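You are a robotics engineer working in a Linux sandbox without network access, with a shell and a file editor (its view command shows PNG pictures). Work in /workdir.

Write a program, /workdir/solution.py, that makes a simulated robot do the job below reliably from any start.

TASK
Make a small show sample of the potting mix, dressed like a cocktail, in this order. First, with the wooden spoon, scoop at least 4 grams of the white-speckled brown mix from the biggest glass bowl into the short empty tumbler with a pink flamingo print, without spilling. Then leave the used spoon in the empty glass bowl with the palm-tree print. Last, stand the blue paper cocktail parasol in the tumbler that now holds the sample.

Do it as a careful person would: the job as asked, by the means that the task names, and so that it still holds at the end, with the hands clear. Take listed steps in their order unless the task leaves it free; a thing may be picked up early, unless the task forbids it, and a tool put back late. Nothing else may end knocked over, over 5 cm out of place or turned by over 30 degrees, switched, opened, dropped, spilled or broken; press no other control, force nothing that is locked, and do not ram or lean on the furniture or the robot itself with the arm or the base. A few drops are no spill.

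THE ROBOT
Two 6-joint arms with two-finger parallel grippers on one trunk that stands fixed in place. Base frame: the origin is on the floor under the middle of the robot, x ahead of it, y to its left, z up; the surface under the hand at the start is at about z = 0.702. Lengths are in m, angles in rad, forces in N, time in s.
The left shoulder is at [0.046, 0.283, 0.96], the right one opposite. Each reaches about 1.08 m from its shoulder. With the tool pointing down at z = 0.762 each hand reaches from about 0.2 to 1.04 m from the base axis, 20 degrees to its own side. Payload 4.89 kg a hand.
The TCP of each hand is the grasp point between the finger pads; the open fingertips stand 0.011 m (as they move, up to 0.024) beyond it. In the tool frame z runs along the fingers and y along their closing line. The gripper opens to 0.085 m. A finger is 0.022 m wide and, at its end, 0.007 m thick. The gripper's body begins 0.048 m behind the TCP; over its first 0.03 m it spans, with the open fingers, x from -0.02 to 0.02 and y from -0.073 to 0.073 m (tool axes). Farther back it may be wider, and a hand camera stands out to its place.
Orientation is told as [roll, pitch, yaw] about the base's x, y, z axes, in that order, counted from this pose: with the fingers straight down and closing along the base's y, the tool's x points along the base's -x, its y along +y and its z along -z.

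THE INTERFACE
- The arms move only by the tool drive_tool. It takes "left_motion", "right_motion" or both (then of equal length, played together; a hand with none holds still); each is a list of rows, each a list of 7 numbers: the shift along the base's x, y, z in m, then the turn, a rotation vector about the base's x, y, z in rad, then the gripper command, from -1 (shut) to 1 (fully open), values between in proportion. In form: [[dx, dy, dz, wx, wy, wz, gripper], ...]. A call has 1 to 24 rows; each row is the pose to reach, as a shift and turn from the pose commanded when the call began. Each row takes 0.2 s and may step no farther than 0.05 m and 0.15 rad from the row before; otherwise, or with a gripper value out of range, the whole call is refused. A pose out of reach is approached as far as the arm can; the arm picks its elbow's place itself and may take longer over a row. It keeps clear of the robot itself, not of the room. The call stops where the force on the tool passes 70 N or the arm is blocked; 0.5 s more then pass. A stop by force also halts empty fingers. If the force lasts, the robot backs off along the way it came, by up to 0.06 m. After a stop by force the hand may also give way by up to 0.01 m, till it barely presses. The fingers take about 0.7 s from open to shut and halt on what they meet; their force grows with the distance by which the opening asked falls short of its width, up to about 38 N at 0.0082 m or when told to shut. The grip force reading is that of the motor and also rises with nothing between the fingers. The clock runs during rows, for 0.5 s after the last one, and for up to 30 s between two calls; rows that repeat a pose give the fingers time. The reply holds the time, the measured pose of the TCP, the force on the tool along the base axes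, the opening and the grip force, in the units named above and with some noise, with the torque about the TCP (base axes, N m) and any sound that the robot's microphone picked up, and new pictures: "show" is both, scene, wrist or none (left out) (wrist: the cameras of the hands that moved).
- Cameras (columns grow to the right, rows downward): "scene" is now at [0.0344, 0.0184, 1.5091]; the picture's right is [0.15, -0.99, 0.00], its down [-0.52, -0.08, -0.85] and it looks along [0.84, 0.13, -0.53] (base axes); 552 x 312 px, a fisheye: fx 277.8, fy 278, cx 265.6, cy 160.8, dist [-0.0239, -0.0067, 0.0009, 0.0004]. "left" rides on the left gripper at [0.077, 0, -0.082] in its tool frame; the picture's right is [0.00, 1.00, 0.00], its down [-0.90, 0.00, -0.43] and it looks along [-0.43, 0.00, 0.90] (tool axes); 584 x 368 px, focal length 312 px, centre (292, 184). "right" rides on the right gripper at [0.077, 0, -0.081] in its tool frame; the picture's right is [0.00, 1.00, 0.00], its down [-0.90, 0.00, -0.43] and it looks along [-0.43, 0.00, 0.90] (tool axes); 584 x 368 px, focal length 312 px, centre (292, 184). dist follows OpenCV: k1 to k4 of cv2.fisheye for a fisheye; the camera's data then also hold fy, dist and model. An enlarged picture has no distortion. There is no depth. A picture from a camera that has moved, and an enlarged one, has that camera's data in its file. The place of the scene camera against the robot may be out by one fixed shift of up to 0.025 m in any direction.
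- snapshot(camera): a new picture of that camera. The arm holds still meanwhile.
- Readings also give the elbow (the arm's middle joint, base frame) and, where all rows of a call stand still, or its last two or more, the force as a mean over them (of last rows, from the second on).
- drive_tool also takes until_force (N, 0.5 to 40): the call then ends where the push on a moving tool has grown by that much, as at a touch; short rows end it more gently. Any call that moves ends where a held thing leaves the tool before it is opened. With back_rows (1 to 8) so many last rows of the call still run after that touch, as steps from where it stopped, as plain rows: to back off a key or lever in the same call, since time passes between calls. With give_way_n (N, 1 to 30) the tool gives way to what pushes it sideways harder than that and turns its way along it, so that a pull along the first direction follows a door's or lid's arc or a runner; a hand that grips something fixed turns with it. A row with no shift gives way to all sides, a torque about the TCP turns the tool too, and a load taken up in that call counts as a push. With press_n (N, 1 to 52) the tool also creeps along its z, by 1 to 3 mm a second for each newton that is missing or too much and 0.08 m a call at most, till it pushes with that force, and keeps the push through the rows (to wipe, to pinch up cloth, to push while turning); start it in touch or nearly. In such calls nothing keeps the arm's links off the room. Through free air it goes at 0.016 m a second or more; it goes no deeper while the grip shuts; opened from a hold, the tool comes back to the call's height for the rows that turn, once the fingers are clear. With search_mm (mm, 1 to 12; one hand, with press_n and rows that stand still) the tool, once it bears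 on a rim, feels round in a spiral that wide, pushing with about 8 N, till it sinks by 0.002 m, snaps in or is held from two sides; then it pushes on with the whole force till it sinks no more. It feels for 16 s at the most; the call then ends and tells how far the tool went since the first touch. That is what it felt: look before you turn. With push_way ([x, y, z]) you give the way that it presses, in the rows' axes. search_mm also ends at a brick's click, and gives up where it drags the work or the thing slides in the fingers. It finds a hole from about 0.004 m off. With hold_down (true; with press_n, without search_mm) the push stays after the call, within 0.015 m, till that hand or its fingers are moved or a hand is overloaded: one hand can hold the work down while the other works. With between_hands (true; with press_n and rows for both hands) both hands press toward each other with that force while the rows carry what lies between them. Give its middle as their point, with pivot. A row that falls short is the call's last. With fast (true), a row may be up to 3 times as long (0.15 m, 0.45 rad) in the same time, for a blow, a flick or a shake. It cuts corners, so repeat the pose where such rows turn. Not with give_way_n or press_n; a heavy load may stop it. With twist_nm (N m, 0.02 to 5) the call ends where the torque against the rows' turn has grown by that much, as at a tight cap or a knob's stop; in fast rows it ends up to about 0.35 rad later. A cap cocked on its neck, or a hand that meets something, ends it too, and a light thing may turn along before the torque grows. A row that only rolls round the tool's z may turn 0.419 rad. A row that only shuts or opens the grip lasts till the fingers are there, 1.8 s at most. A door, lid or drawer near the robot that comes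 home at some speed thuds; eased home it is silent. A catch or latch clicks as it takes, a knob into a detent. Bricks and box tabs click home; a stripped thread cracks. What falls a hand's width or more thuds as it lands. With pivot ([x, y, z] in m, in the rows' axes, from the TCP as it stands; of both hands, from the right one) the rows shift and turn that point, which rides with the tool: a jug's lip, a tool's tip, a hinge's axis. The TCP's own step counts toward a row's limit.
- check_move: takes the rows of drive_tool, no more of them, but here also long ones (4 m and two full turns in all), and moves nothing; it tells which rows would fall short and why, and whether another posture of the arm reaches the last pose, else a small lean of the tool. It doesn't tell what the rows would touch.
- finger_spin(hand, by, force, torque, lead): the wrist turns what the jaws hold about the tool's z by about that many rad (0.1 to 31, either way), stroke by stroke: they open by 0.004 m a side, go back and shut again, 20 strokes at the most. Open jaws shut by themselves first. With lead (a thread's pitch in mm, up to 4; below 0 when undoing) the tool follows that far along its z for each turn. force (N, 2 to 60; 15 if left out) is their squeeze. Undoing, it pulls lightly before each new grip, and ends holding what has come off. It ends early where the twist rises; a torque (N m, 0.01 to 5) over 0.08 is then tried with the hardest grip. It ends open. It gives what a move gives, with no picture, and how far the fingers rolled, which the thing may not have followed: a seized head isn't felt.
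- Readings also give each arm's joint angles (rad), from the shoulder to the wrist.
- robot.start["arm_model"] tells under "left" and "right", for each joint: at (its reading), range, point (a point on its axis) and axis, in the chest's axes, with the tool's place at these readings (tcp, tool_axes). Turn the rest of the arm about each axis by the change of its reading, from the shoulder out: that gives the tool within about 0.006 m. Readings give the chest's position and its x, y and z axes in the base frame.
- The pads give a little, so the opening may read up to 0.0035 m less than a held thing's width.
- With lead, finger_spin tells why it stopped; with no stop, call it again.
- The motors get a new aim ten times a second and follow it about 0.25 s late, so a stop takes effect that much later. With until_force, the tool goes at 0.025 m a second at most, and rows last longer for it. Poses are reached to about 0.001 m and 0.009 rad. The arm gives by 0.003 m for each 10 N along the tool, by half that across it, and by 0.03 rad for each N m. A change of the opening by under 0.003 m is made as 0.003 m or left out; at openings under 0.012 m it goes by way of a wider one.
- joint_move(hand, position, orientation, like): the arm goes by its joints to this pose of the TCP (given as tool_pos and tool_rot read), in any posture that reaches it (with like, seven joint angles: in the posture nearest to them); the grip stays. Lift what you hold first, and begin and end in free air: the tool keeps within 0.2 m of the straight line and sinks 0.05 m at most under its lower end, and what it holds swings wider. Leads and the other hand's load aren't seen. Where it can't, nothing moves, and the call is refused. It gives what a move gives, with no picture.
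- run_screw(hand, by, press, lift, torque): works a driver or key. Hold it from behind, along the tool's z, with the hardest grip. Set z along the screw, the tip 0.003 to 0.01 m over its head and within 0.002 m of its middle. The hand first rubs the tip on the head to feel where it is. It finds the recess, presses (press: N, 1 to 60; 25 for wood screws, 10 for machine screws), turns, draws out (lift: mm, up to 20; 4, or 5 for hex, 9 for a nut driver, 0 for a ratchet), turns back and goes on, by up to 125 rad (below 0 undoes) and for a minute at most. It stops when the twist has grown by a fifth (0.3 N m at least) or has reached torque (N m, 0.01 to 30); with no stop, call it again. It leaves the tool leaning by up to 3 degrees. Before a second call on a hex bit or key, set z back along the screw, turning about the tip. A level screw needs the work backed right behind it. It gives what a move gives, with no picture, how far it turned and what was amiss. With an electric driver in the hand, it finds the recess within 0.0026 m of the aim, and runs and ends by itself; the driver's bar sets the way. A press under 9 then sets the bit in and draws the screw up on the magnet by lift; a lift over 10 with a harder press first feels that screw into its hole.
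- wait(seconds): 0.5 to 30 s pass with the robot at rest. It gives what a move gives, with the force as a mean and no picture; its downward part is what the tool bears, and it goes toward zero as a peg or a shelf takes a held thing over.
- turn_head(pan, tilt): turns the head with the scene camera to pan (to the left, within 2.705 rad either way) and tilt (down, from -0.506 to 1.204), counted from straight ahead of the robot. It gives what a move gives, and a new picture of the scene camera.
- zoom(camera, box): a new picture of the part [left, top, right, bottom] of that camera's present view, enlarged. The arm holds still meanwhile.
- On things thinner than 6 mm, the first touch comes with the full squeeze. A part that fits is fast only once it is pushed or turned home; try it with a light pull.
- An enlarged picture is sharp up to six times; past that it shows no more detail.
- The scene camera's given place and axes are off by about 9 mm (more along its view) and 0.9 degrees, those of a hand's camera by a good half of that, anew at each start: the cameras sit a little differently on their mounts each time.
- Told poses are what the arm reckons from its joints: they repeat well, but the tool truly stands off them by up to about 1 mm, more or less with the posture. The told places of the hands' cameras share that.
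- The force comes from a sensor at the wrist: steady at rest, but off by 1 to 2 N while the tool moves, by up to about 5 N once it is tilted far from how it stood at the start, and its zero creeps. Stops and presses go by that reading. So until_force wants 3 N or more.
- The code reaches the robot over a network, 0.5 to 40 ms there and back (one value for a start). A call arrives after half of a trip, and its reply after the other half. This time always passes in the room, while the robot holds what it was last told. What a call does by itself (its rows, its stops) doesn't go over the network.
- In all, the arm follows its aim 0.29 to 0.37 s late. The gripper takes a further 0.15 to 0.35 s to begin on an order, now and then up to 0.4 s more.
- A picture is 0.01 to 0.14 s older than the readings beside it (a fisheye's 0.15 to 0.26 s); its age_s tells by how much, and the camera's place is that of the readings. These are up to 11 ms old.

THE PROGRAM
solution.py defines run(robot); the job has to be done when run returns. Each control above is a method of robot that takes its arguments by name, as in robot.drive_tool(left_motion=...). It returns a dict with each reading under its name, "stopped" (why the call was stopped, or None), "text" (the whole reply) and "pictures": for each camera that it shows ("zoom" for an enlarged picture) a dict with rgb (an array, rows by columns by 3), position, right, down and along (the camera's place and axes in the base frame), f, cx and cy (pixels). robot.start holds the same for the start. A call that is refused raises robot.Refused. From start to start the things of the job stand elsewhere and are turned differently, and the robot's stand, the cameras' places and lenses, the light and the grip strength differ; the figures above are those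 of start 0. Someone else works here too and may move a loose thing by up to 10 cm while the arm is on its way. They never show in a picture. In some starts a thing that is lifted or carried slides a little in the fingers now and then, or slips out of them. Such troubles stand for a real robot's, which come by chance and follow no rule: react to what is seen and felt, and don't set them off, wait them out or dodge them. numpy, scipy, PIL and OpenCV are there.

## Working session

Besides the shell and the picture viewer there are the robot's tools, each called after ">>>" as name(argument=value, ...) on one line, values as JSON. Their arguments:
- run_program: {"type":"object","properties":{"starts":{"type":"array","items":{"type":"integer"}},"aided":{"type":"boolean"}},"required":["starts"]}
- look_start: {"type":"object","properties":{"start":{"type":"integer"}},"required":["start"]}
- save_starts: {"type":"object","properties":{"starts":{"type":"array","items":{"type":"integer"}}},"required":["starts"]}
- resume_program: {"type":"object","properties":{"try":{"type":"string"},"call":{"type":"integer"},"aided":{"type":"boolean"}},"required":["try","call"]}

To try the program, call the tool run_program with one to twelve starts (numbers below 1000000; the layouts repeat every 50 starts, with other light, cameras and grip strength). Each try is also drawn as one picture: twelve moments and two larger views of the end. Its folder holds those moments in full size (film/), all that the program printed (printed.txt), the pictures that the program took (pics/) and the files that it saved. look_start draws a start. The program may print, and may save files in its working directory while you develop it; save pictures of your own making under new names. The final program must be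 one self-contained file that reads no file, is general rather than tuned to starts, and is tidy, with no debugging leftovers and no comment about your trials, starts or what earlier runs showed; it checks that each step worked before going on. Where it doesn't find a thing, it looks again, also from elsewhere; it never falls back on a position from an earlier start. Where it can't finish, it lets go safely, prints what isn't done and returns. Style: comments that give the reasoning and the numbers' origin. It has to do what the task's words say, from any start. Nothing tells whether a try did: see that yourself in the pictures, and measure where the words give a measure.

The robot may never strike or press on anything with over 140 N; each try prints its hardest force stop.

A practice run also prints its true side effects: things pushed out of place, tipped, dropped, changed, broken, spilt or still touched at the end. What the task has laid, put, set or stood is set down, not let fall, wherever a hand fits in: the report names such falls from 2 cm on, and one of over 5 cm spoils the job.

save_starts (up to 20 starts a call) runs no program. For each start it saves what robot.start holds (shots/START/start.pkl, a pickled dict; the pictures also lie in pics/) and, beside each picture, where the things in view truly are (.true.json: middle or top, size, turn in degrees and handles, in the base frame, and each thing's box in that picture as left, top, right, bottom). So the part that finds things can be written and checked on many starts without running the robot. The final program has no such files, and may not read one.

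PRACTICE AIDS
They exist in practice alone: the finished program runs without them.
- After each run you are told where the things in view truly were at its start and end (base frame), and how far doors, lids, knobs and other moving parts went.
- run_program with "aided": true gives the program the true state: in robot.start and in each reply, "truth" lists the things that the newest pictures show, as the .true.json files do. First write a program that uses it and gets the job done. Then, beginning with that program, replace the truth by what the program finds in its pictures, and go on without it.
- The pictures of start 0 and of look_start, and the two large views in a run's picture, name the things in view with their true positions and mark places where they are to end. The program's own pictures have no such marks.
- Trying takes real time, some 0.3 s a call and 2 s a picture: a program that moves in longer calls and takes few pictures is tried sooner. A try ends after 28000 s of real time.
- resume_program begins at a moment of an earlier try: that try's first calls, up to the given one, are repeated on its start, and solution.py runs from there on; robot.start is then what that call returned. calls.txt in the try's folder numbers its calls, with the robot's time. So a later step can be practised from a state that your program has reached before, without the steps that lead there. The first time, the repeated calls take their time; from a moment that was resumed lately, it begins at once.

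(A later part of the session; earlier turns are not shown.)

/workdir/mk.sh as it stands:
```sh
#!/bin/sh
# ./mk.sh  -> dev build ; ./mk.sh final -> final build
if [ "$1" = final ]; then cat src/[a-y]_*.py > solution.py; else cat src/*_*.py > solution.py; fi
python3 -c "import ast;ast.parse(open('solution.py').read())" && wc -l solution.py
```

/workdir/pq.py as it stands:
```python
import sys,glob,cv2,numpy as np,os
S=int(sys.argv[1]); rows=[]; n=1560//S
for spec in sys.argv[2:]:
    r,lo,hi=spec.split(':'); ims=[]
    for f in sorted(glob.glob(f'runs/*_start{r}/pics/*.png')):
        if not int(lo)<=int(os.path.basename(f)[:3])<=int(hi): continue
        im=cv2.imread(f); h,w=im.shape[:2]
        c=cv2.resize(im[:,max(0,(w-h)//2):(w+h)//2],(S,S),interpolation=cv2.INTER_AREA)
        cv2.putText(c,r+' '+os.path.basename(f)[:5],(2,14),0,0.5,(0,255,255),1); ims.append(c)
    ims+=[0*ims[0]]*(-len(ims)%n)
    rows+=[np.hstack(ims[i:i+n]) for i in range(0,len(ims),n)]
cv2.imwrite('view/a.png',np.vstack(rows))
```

View /workdir/view/a.png

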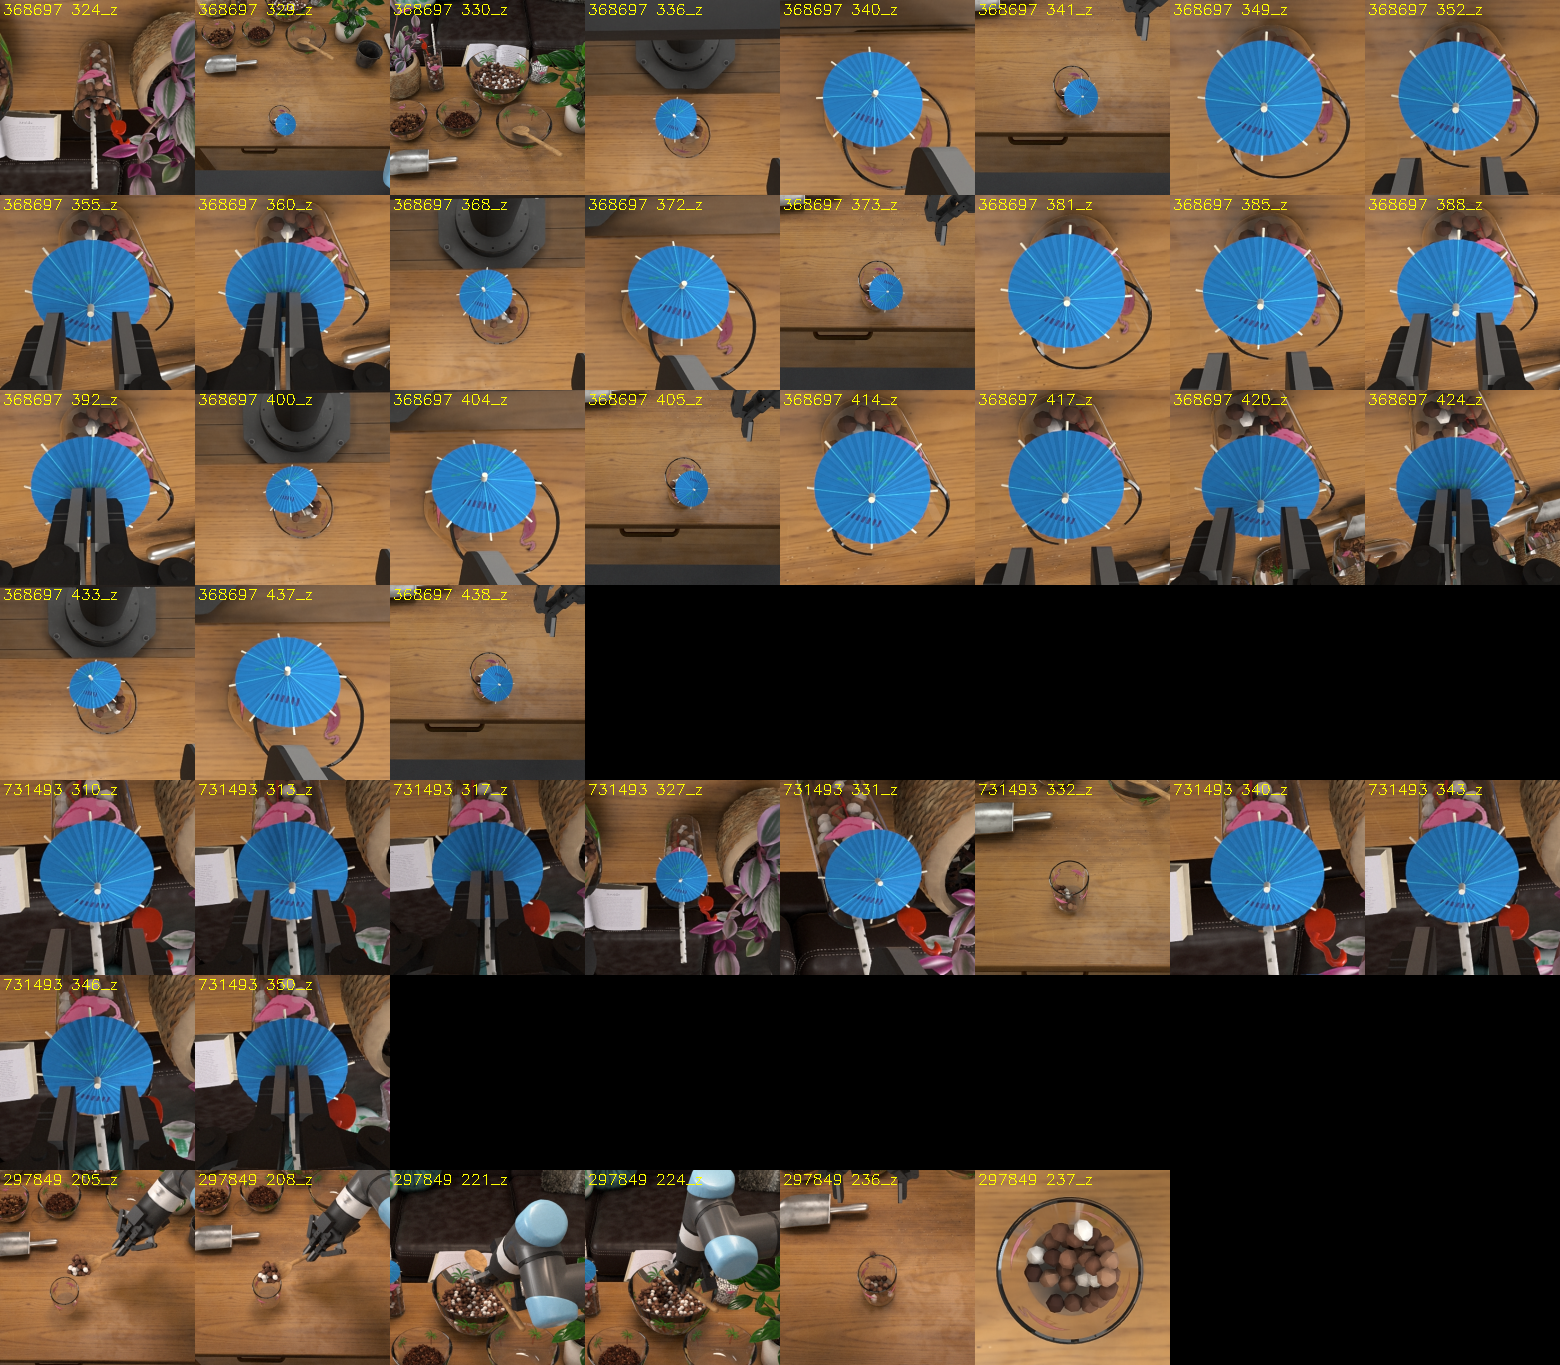

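```bash
cd /workdir; p(){ echo "== $1"; awk -v a=$2 -v b=$3 '$1>=a&&$1<=b&&$4!="check_move"{printf "%s:%s:%s ",$1,$2,substr($4,1,4)} END{print ""}' runs/*_start$1/calls.txt; }; p 759225 262 315; p 368697 262 408; p 731493 270 360; p 805633 50 150;  p 936694 50 170; python3 pq.py 195 368697:294:324 805633:60:175 936694:60:190
```

```text
== 759225
266:213.5:driv 267:213.5:zoom 269:214.6:driv 270:214.6:zoom 272:215.7:driv 273:215.7:zoom 275:217.3:driv 276:219.3:driv 277:219.3:zoom 279:224.6:driv 280:224.7:zoom 281:224.7:zoom 288:229.3:driv 289:229.3:zoom 290:229.3:zoom 292:230.4:driv 293:230.4:zoom 294:230.5:zoom 296:231.6:driv 298:234.2:driv 299:236.4:driv 301:237.9:driv 306:240.4:driv 307:240.4:zoom 310:241.8:driv 311:241.9:zoom 312:242.3:zoom 315:247.2:driv 
== 368697
266:213.4:driv 267:213.4:zoom 269:214.5:driv 270:214.5:zoom 272:215.6:driv 273:215.7:zoom 275:217.2:driv 276:219.0:driv 277:219.0:zoom 279:224.3:driv 280:224.3:zoom 281:224.3:zoom 288:229.1:driv 293:233.2:driv 294:237.2:driv 295:237.2:zoom 298:241.5:driv 299:241.5:zoom 300:241.6:zoom 305:245.9:driv 306:245.9:zoom 309:247.4:driv 310:247.4:zoom 311:247.8:zoom 318:251.1:driv 319:251.1:zoom 321:252.3:driv 322:252.3:zoom 324:253.4:driv 325:253.4:zoom 327:255.0:driv 328:256.8:driv 329:256.8:zoom 331:258.6:driv 336:262.3:driv 337:262.4:zoom 340:263.8:driv 341:263.9:zoom 342:264.3:zoom 349:267.7:driv 350:267.7:zoom 352:268.8:driv 353:268.8:zoom 355:269.9:driv 356:269.9:zoom 358:271.5:driv 359:273.5:driv 360:273.5:zoom 362:275.2:driv 367:278.9:driv 368:278.9:zoom 371:280.4:driv 372:280.4:zoom 373:280.8:zoom 380:284.8:driv 381:284.8:zoom 383:285.9:driv 384:285.9:zoom 386:287.0:driv 387:287.0:zoom 389:288.5:driv 390:290.3:driv 391:290.4:zoom 392:292.2:driv 394:293.6:driv 399:297.7:driv 400:297.7:zoom 403:299.2:driv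 404:299.2:zoom 405:299.6:zoom 408:304.7:driv 
== 731493
271:210.7:driv 272:210.8:zoom 279:213.4:driv 280:213.4:zoom 282:214.4:driv 283:214.5:zoom 285:215.7:driv 286:215.7:zoom 288:217.2:driv 289:219.1:driv 290:219.1:zoom 291:220.7:driv 293:222.4:driv 298:224.1:driv 299:224.1:zoom 302:225.5:driv 303:225.5:zoom 304:225.9:zoom 311:227.7:driv 312:227.7:zoom 314:228.8:driv 315:228.8:zoom 317:229.9:driv 318:229.9:zoom 320:231.4:driv 321:233.3:driv 322:233.3:zoom 324:238.6:driv 325:238.6:zoom 326:238.6:zoom 333:242.7:driv 334:242.7:zoom 335:242.7:zoom 337:243.8:driv 338:243.8:zoom 339:243.9:zoom 341:245.0:driv 343:247.6:driv 344:249.4:driv 346:250.8:driv 351:253.3:driv 352:253.3:zoom 355:254.8:driv 356:254.8:zoom 357:255.2:zoom 360:259.9:driv 
== 805633
50:27.9:zoom 51:27.9:zoom 52:28.6:zoom 53:28.6:zoom 58:33.9:driv 59:33.9:snap 62:35.6:driv 63:35.6:snap 68:40.0:driv 69:44.1:driv 70:44.1:zoom 72:45.2:driv 73:45.2:zoom 75:46.3:driv 76:46.3:zoom 78:47.4:driv 83:51.3:driv 84:55.1:driv 85:55.1:snap 88:56.9:driv 89:56.9:snap 111:61.2:driv 112:65.0:driv 113:65.0:zoom 115:66.2:driv 116:66.2:zoom 118:67.3:driv 119:67.4:zoom 121:68.5:driv 122:68.5:zoom 124:69.7:driv 125:69.7:zoom 127:72.0:driv 129:73.0:driv 130:73.0:zoom 131:75.0:driv 133:76.0:driv 135:78.4:driv 136:78.4:zoom 139:83.5:driv 141:88.5:driv 142:90.5:driv 144:91.9:driv 149:96.0:driv 150:100.0:driv 
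== 936694
50:28.9:zoom 51:28.9:zoom 52:29.6:zoom 53:29.7:zoom 58:34.7:driv 59:34.7:snap 62:36.5:driv 63:36.5:snap 68:41.0:driv 69:45.0:driv 70:45.0:zoom 72:46.2:driv 73:46.2:zoom 75:47.4:driv 76:47.4:zoom 78:48.6:driv 79:48.6:zoom 81:49.8:driv 82:49.8:zoom 84:50.9:driv 86:52.0:driv 88:53.4:driv 93:57.5:driv 94:61.6:driv 95:61.6:snap 98:63.4:driv 99:63.4:snap 125:68.0:driv 126:72.1:driv 127:72.1:zoom 129:73.2:driv 130:73.2:zoom 132:74.3:driv 133:74.4:zoom 135:75.5:driv 136:75.5:zoom 138:76.6:driv 139:76.7:zoom 141:78.9:driv 143:80.0:driv 144:80.0:zoom 145:82.2:driv 147:83.3:driv 149:85.7:driv 150:85.8:zoom 153:91.1:driv 155:96.0:driv 156:97.8:driv 158:99.3:driv 163:103.6:driv 164:107.8:driv 165:107.9:snap 168:109.7:driv 169:109.7:snap 
```

View /workdir/view/a.png

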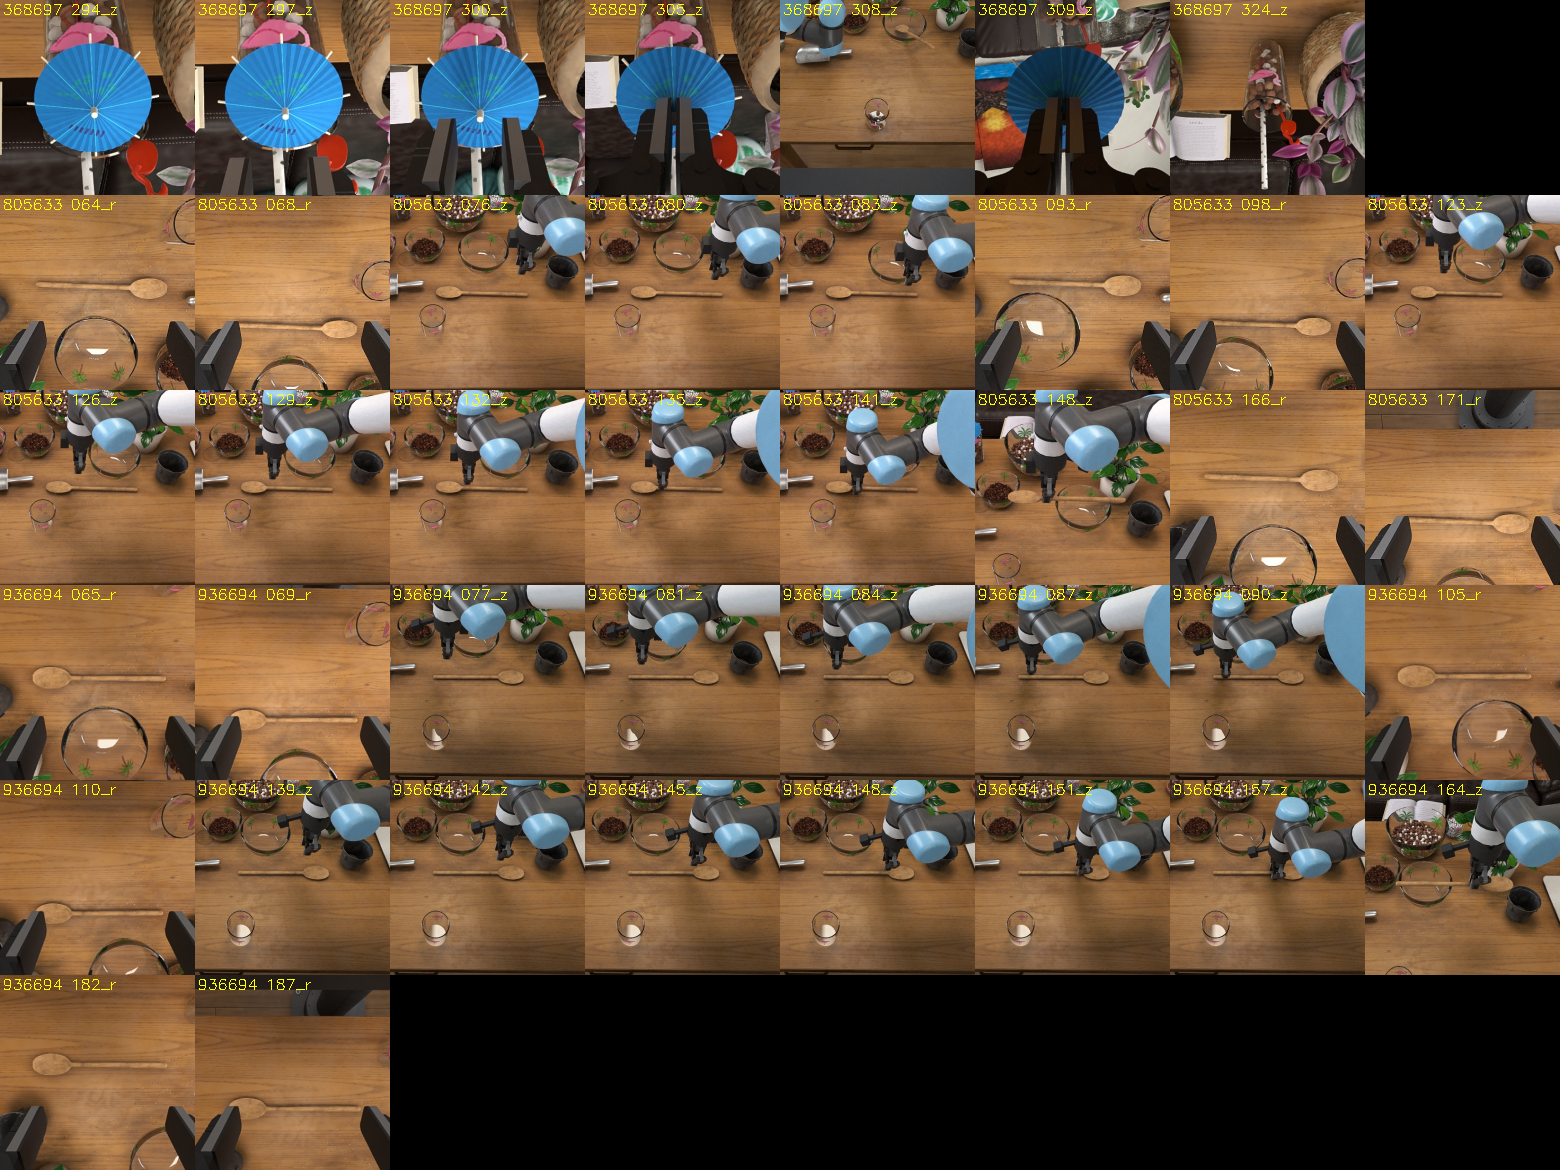

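```bash
cd /workdir; cat src/z_dev.py | cut -c1-200; ./mk.sh
```

```text
# ================================================================ DEV ONLY
import pickle, sys, time, traceback
np.set_printoptions(suppress=True, linewidth=200, precision=3)
DEV = dict(truth={}, t=0.0, n=0, job=None, pos={})
NAMES = {BIG: 'big palm-print bowl', EMPTY: 'medium palm-print bowl', TUMBLER: 'flamingo tumbler'}
LOG = open('log.txt', 'w')
def log(*a):
    print('%5.1f' % DEV['t'], *a, file=LOG, flush=True)
def mm(x): return np.round(np.array(x) * 1000).astype(int)
def dg(x): return np.round(np.degrees(x), 1)
def tc(name):
    t = DEV['truth'].get(name); return None if t is None else np.array(t['centre'])
def stack(): return '>'.join(f.name for f in traceback.extract_stack() if f.name in Job.__dict__)
class Spy:
    def __init__(s, robot): s.r = robot; s.start = robot.start; s.Refused = robot.Refused; s.see(robot.start)
    def see(s, rep):
        DEV['t'] = rep.get('time_s', DEV['t'])
        for t in rep.get('truth') or []:
            k = t['name'] + ('2' if t['name'] == 'flamingo tumbler' and t['centre'][0] > 0.8 else '')
            DEV['truth'][k] = t; c = np.array(t['centre']); j = DEV['job']
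            held = j and ((k == 'wooden spoon' and j.right.taken_at is not None) or (k == 'paper cocktail parasol' and j.left.taken_at is not None))
            if k in DEV['pos'] and np.linalg.norm(c - DEV['pos'][k]) > (0.004 if 'spoon' in k or 'parasol' in k else 0.0012) and not held: log('   * MOVED', k, mm(c - DEV['pos'][k]), 'tilt', t.get('ti
            DEV['pos'][k] = c
    def __getattr__(s, n):
        f = getattr(s.r, n)
        def g(**k):
            rep = f(**k); s.see(rep)
            if rep.get('stopped'): log('   stop:', rep['stopped'][:40], stack())
            if DEV.get('chk') and n == 'check_move' and 'every row' not in rep['text']: log('   check:', rep['text'][-DEV.get('chk', 60):].replace('\n', ' '))
            if n == 'drive_tool':
                for l in rep['text'].split('\n'):
                    if 'reach' in l or 'sound' in l or 'heard' in l: log('   text:', l[:150], stack())
            return rep
        return g
def patch(owner, name, after):
    f = owner[name] if isinstance(owner, dict) else getattr(owner, name)
    def g(*a, **k):
        r = f(*a, **k); after(r, *a, **k); return r
    if isinstance(owner, dict): owner[name] = g
    else: setattr(owner, name, g)
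def keep(v, who, *a, **k):
    j = DEV['job']; DEV['n'] += 1; v.n = DEV['n']
    pickle.dump(dict(rgb=np.uint8(v.rgb), axes=v.axes, eye=v.eye, focal=v.focal, centre=v.centre, cam=getattr(who, 'side', 'head'), stack=stack(), truth=dict(DEV['truth']),
                     right=j.right.pose, left=j.left.pose, hold=j.right.hold, spoon=j.spoon, places={g.name: p for g, p in j.places.items()}, t=DEV['t']), open('v%03d.pkl' % DEV['n'], 'wb'))
def spoon_err(pose):
    t = DEV['truth'].get('wooden spoon')
    if t is None: return ''
    return 'err c', mm((np.array(t['centre']) - pose[:3]) @ axes_of(pose) + [0.1495, 0, -0.002]).tolist(), 'h', mm((np.array(t['handles'][0]) - pose[:3]) @ axes_of(pose) + [0.2095, 0, 0]).tolist()
def par_err(pose):
    c = tc('paper cocktail parasol')
    return '' if c is None else mm((c - pose[:3]) @ axes_of(pose) + [0, 0, 0.0322])
def gerr(g, p):
    c = tc(NAMES[g]); return '' if c is None else mm((p - c)[:2])
patch(Head, 'look', keep); patch(Arm, 'look', keep)
patch(Arm, 'calibrate', lambda r, s: log('mount', s.side, mm(s.mount[:3]), dg(s.mount[3])))
patch(Head, 'match', lambda r, s, p: log('head', r, mm(s.error[1]), *[(g.name, mm(q)[:2].tolist(), gerr(g, q)) for g, q in p.items()]))
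patch(Job, 'track', lambda r, s, g, v: log('  track', v.n, g.name, r if not r else mm(r), 'q %.2f' % fit_rim(v, g, s.places[g])[1], gerr(g, s.places[g])))
patch(Job, 'find_spoon', lambda r, s: log('spoon', r[0].n, mm(s.spoon[:3]), dg(s.spoon[3:5]), 'q %.2f' % spoon_match(r, s.spoon[None], 0.002)[0], *spoon_err(s.spoon)))
patch(Job, 'spoon_lies_still', lambda r, s: log('  still', DEV['n'], r))
patch(Job, 'grip_spoon', lambda r, s, h: log('grip', r, mm(h[[0, 2]]), dg(-h[4]), mm(s.right.hold[[0, 2]]), dg(-s.right.hold[4]), s.right.gap, *(spoon_err(s.right.place) if r else '')))
patch(globals(), 'fit_hold', lambda r, v, hand, h: log('  hold', v.n, mm(r[0][[0, 2]]), dg(-r[0][4]), 'q %.2f' % r[1], *spoon_err(compose(hand, inverse(r[0])))))
patch(globals(), 'fit_canopy', lambda r, vs, p: log('  canopy', vs[-1].n, len(vs), mm(r[0][:3]), dg(tilt_of(r[0])), DEV['truth'].get('paper cocktail parasol', {}).get('tilt'), 'miss %.1f' % (r[1] * 10
patch(Job, 'easiest', lambda r, s, p, h, *v: log('  easiest', len(h), *(['None'] if r[1] is None else (mm(r[1][2]), dg(r[1][4]), dg(compose(*r)[3:])))))
patch(globals(), 'fit_knob_hold', lambda r, v, hand, h: log('  knob', v.n, 'lean', dg(tilt_of(h)), dg(tilt_of(r[0])), 'q %.2f' % r[1], 'was', par_err(compose(hand, inverse(h))), 'now', par_err(compose
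patch(Job, 'lay_spoon', lambda r, s, g: log('laid', g.name, dg(s.spoon[4]), *spoon_err(s.spoon)))
patch(Job, 'scoop', lambda r, s, swing: (s.head.look(s.right.place[:3], 0.08), log('scooped', DEV['n'])))
patch(Job, 'pour', lambda r, s: log('poured'))
patch(Job, 'grains_in_tumbler', lambda r, s: (log('count', DEV['n'], '%.1f' % r), print('count %.1f' % r)))
patch(Job, 'take_parasol', lambda r, s, p, slack: log('parasol taken', r is not None, s.left.gap, '' if r is None else par_err(compose(s.left.pose, inverse(r)))))
patch(Job, 'set_parasol', lambda r, s, h, side: log('parasol set', dg(side), r is not None and par_err(r)))
_init = Job.__init__
def _job_init(s, robot): _init(s, robot); DEV['job'] = s
Job.__init__ = _job_init
_run = run
def run(robot):
    t0 = time.time()
    try: _run(Spy(robot))
    except Exception: traceback.print_exc(file=LOG); print(traceback.format_exc()[-600:])
    log('end; real %.0f s' % (time.time() - t0))
patch(globals(), 'fit_knob_hold', lambda r, v, hand, h: pickle.dump((v.n, hand, h, DEV['truth'].get('paper cocktail parasol')), open('k%03d.pkl' % v.n, 'wb')))
_oor = OutOfReach.__init__
def _oor_init(s, *a): _oor(s, *a); log('   text: OUT OF REACH', '>'.join(f.name for f in traceback.extract_stack()[-6:-1]))
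OutOfReach.__init__ = _oor_init
1683 solution.py
```

>>> run_program(starts=[368697], aided=true)

```text
start 368697: the program ran to its end; ended at 246 s after 327 calls; force stops 0; side effects: none; picture: runs/114_start368697/film.png
truly, at the start (base frame, m): wooden spoon middle [0.545, -0.115, 0.71], turned 88.0 degrees; big palm-print bowl middle [0.9, -0.056, 0.758], turned -90.0 degrees; flamingo tumbler middle [0.319, -0.014, 0.745], turned 169.0 degrees; medium palm-print bowl middle [0.675, -0.125, 0.742], turned -85.0 degrees; paper cocktail parasol middle [0.921, 0.169, 0.83], turned -85.0 degrees; potted climbing plant middle [0.79, -0.32, 0.815], turned -90.0 degrees; flour scoop middle [0.565, 0.18, 0.723], turned -86.0 degrees; small nursery pot middle [0.595, -0.37, 0.744], turned -90.0 degrees; plain glass tumbler middle [0.615, 0.375, 0.745], turned -20.0 degrees; small flamingo bowl middle [0.71, 0.245, 0.738], turned -35.0 degrees; small palm-print bowl middle [0.725, 0.075, 0.738], turned -70.0 degrees; palm-print tumbler middle [0.74, 0.385, 0.745], turned 0.0 degrees; flamingo tumbler middle [0.979, -0.21, 0.745], turned -90.0 degrees
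truly, at the end (base frame, m): wooden spoon middle [0.602, -0.152, 0.789], turned 19.0 degrees; big palm-print bowl middle [0.9, -0.056, 0.758], turned -90.0 degrees; flamingo tumbler middle [0.319, -0.014, 0.745], turned 169.0 degrees; medium palm-print bowl middle [0.675, -0.125, 0.742], turned -85.0 degrees; paper cocktail parasol middle [0.297, -0.026, 0.76], turned -86.0 degrees; small nursery pot middle [0.595, -0.37, 0.744], turned -90.0 degrees; plain glass tumbler middle [0.615, 0.375, 0.745], turned -20.0 degrees
truly, parts that move: kitchen scale tare button slides from 0 (shut) to 2 (open) mm: -0 at the start, -0 to -0 on the way, -0 at the end; left table drawer slides from 0 (shut) to 300 (open) mm: 0 at the start, 0 to 0 on the way, 0 at the end; right table drawer slides from 0 (shut) to 300 (open) mm: 0 at the start, 0 to 0 on the way, 0 at the end; pull-out reading board slides from 0 (shut) to 150 (open) mm: 150 at the start, 150 to 150 on the way, 150 at the end
count 15.0
Done.
```

```bash
cd /workdir; cat > exp_say.py <<'EOF'
def run(robot):
    s = robot.start
    print('stopped:', s.get('stopped'), '| t', s['time_s'], 'pos', s['left_tool_pos'], 'rot', s['left_tool_rot'], 'gap', s['left_opening'], 'ff', s['left_finger_force'], 'F', s['left_contact_force'])
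    print([l for l in s['text'].split('\n') if not l.startswith(('left_', 'right_', 'chest', 'head', 'time'))])
    r = robot.snapshot(camera='scene')
    print([(t['centre'], t.get('tilt')) for t in r.get('truth') or [] if 'parasol' in t['name']])
EOF
cp exp_say.py solution.py
```

```text
(no output)
```

>>> resume_program(try="113_start368697", call=288, aided=true)

```text
start 368697: the program ran to its end; ended at 229 s after 1 calls; force stops 0; side effects: none; picture: runs/115_start368697/film.png
truly, at the start (base frame, m): wooden spoon middle [0.545, -0.115, 0.71], turned 88.0 degrees; big palm-print bowl middle [0.9, -0.056, 0.758], turned -90.0 degrees; flamingo tumbler middle [0.319, -0.014, 0.745], turned 169.0 degrees; medium palm-print bowl middle [0.675, -0.125, 0.742], turned -85.0 degrees; paper cocktail parasol middle [0.921, 0.169, 0.83], turned -85.0 degrees; potted climbing plant middle [0.79, -0.32, 0.815], turned -90.0 degrees; flour scoop middle [0.565, 0.18, 0.723], turned -86.0 degrees; small nursery pot middle [0.595, -0.37, 0.744], turned -90.0 degrees; plain glass tumbler middle [0.615, 0.375, 0.745], turned -20.0 degrees; small flamingo bowl middle [0.71, 0.245, 0.738], turned -35.0 degrees; small palm-print bowl middle [0.725, 0.075, 0.738], turned -70.0 degrees; palm-print tumbler middle [0.74, 0.385, 0.745], turned 0.0 degrees; flamingo tumbler middle [0.979, -0.21, 0.745], turned -90.0 degrees
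truly, at the end (base frame, m): wooden spoon middle [0.601, -0.151, 0.789], turned 19.0 degrees; big palm-print bowl middle [0.9, -0.056, 0.758], turned -90.0 degrees; flamingo tumbler middle [0.319, -0.014, 0.745], turned 169.0 degrees; medium palm-print bowl middle [0.675, -0.125, 0.742], turned -85.0 degrees; paper cocktail parasol middle [0.305, -0.026, 0.757], turned -90.0 degrees; left table drawer middle [0.455, 0.057, 0.597], slid to 0.0 (shut 0.0, open 0.3); flour scoop middle [0.565, 0.18, 0.723], turned -86.0 degrees; small nursery pot middle [0.595, -0.37, 0.744], turned -90.0 degrees
truly, parts that move: left table drawer slides from 0 (shut) to 300 (open) mm: 0 at the start, 0 to 0 on the way, 0 at the end
stopped: stopped in row 19 (left hand): the held thing left the tool; the commanded pose is now the measured one | t 229.1 pos [0.2881, -0.033, 0.9421] rot [0.064, -0.077, -0.003] gap 0.0 ff 18.5 F [0.3, 0.2, -0.6]
["left joints allow a turn about the tool's z of: [3.84, -2.094]", 'heard: thud', 'stopped in row 19 (left hand): the held thing left the tool; the commanded pose is now the measured one']
[([0.305, -0.026, 0.757], 23)]
```

>>> resume_program(try="113_start368697", call=331, aided=true)

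```text
start 368697: the program ran to its end; ended at 260 s after 1 calls; force stops 0; side effects: parasol is still touched; picture: runs/116_start368697/film.png
truly, at the start (base frame, m): wooden spoon middle [0.545, -0.115, 0.71], turned 88.0 degrees; big palm-print bowl middle [0.9, -0.056, 0.758], turned -90.0 degrees; flamingo tumbler middle [0.319, -0.014, 0.745], turned 169.0 degrees; medium palm-print bowl middle [0.675, -0.125, 0.742], turned -85.0 degrees; paper cocktail parasol middle [0.921, 0.169, 0.83], turned -85.0 degrees; potted climbing plant middle [0.79, -0.32, 0.815], turned -90.0 degrees; flour scoop middle [0.565, 0.18, 0.723], turned -86.0 degrees; small nursery pot middle [0.595, -0.37, 0.744], turned -90.0 degrees; plain glass tumbler middle [0.615, 0.375, 0.745], turned -20.0 degrees; small flamingo bowl middle [0.71, 0.245, 0.738], turned -35.0 degrees; small palm-print bowl middle [0.725, 0.075, 0.738], turned -70.0 degrees; palm-print tumbler middle [0.74, 0.385, 0.745], turned 0.0 degrees; flamingo tumbler middle [0.979, -0.21, 0.745], turned -90.0 degrees
truly, at the end (base frame, m): wooden spoon middle [0.601, -0.151, 0.789], turned 19.0 degrees; big palm-print bowl middle [0.9, -0.056, 0.758], turned -90.0 degrees; flamingo tumbler middle [0.319, -0.014, 0.745], turned 169.0 degrees; medium palm-print bowl middle [0.675, -0.125, 0.742], turned -85.0 degrees; paper cocktail parasol middle [0.296, -0.029, 0.874], turned -86.0 degrees; left table drawer middle [0.455, 0.057, 0.597], slid to 0.0 (shut 0.0, open 0.3); small nursery pot middle [0.595, -0.37, 0.744], turned -90.0 degrees
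truly, parts that move: left table drawer slides from 0 (shut) to 300 (open) mm: 0 at the start, 0 to 0 on the way, 0 at the end
stopped: None | t 260.2 pos [0.2924, -0.0306, 0.942] rot [-0.004, 0.003, 0.009] gap 0.0032 ff 17.9 F [-0.2, 0.2, -1.2]
["left joints allow a turn about the tool's z of: [3.84, -2.094]"]
[([0.296, -0.029, 0.874], 3)]
```

```bash
cd /workdir; ./mk.sh final; cmp solution.py final_v5.py && md5sum solution.py
```

```text
1598 solution.py
a6109f0cdb5123b5916aeffa8523a4f6  solution.py
```

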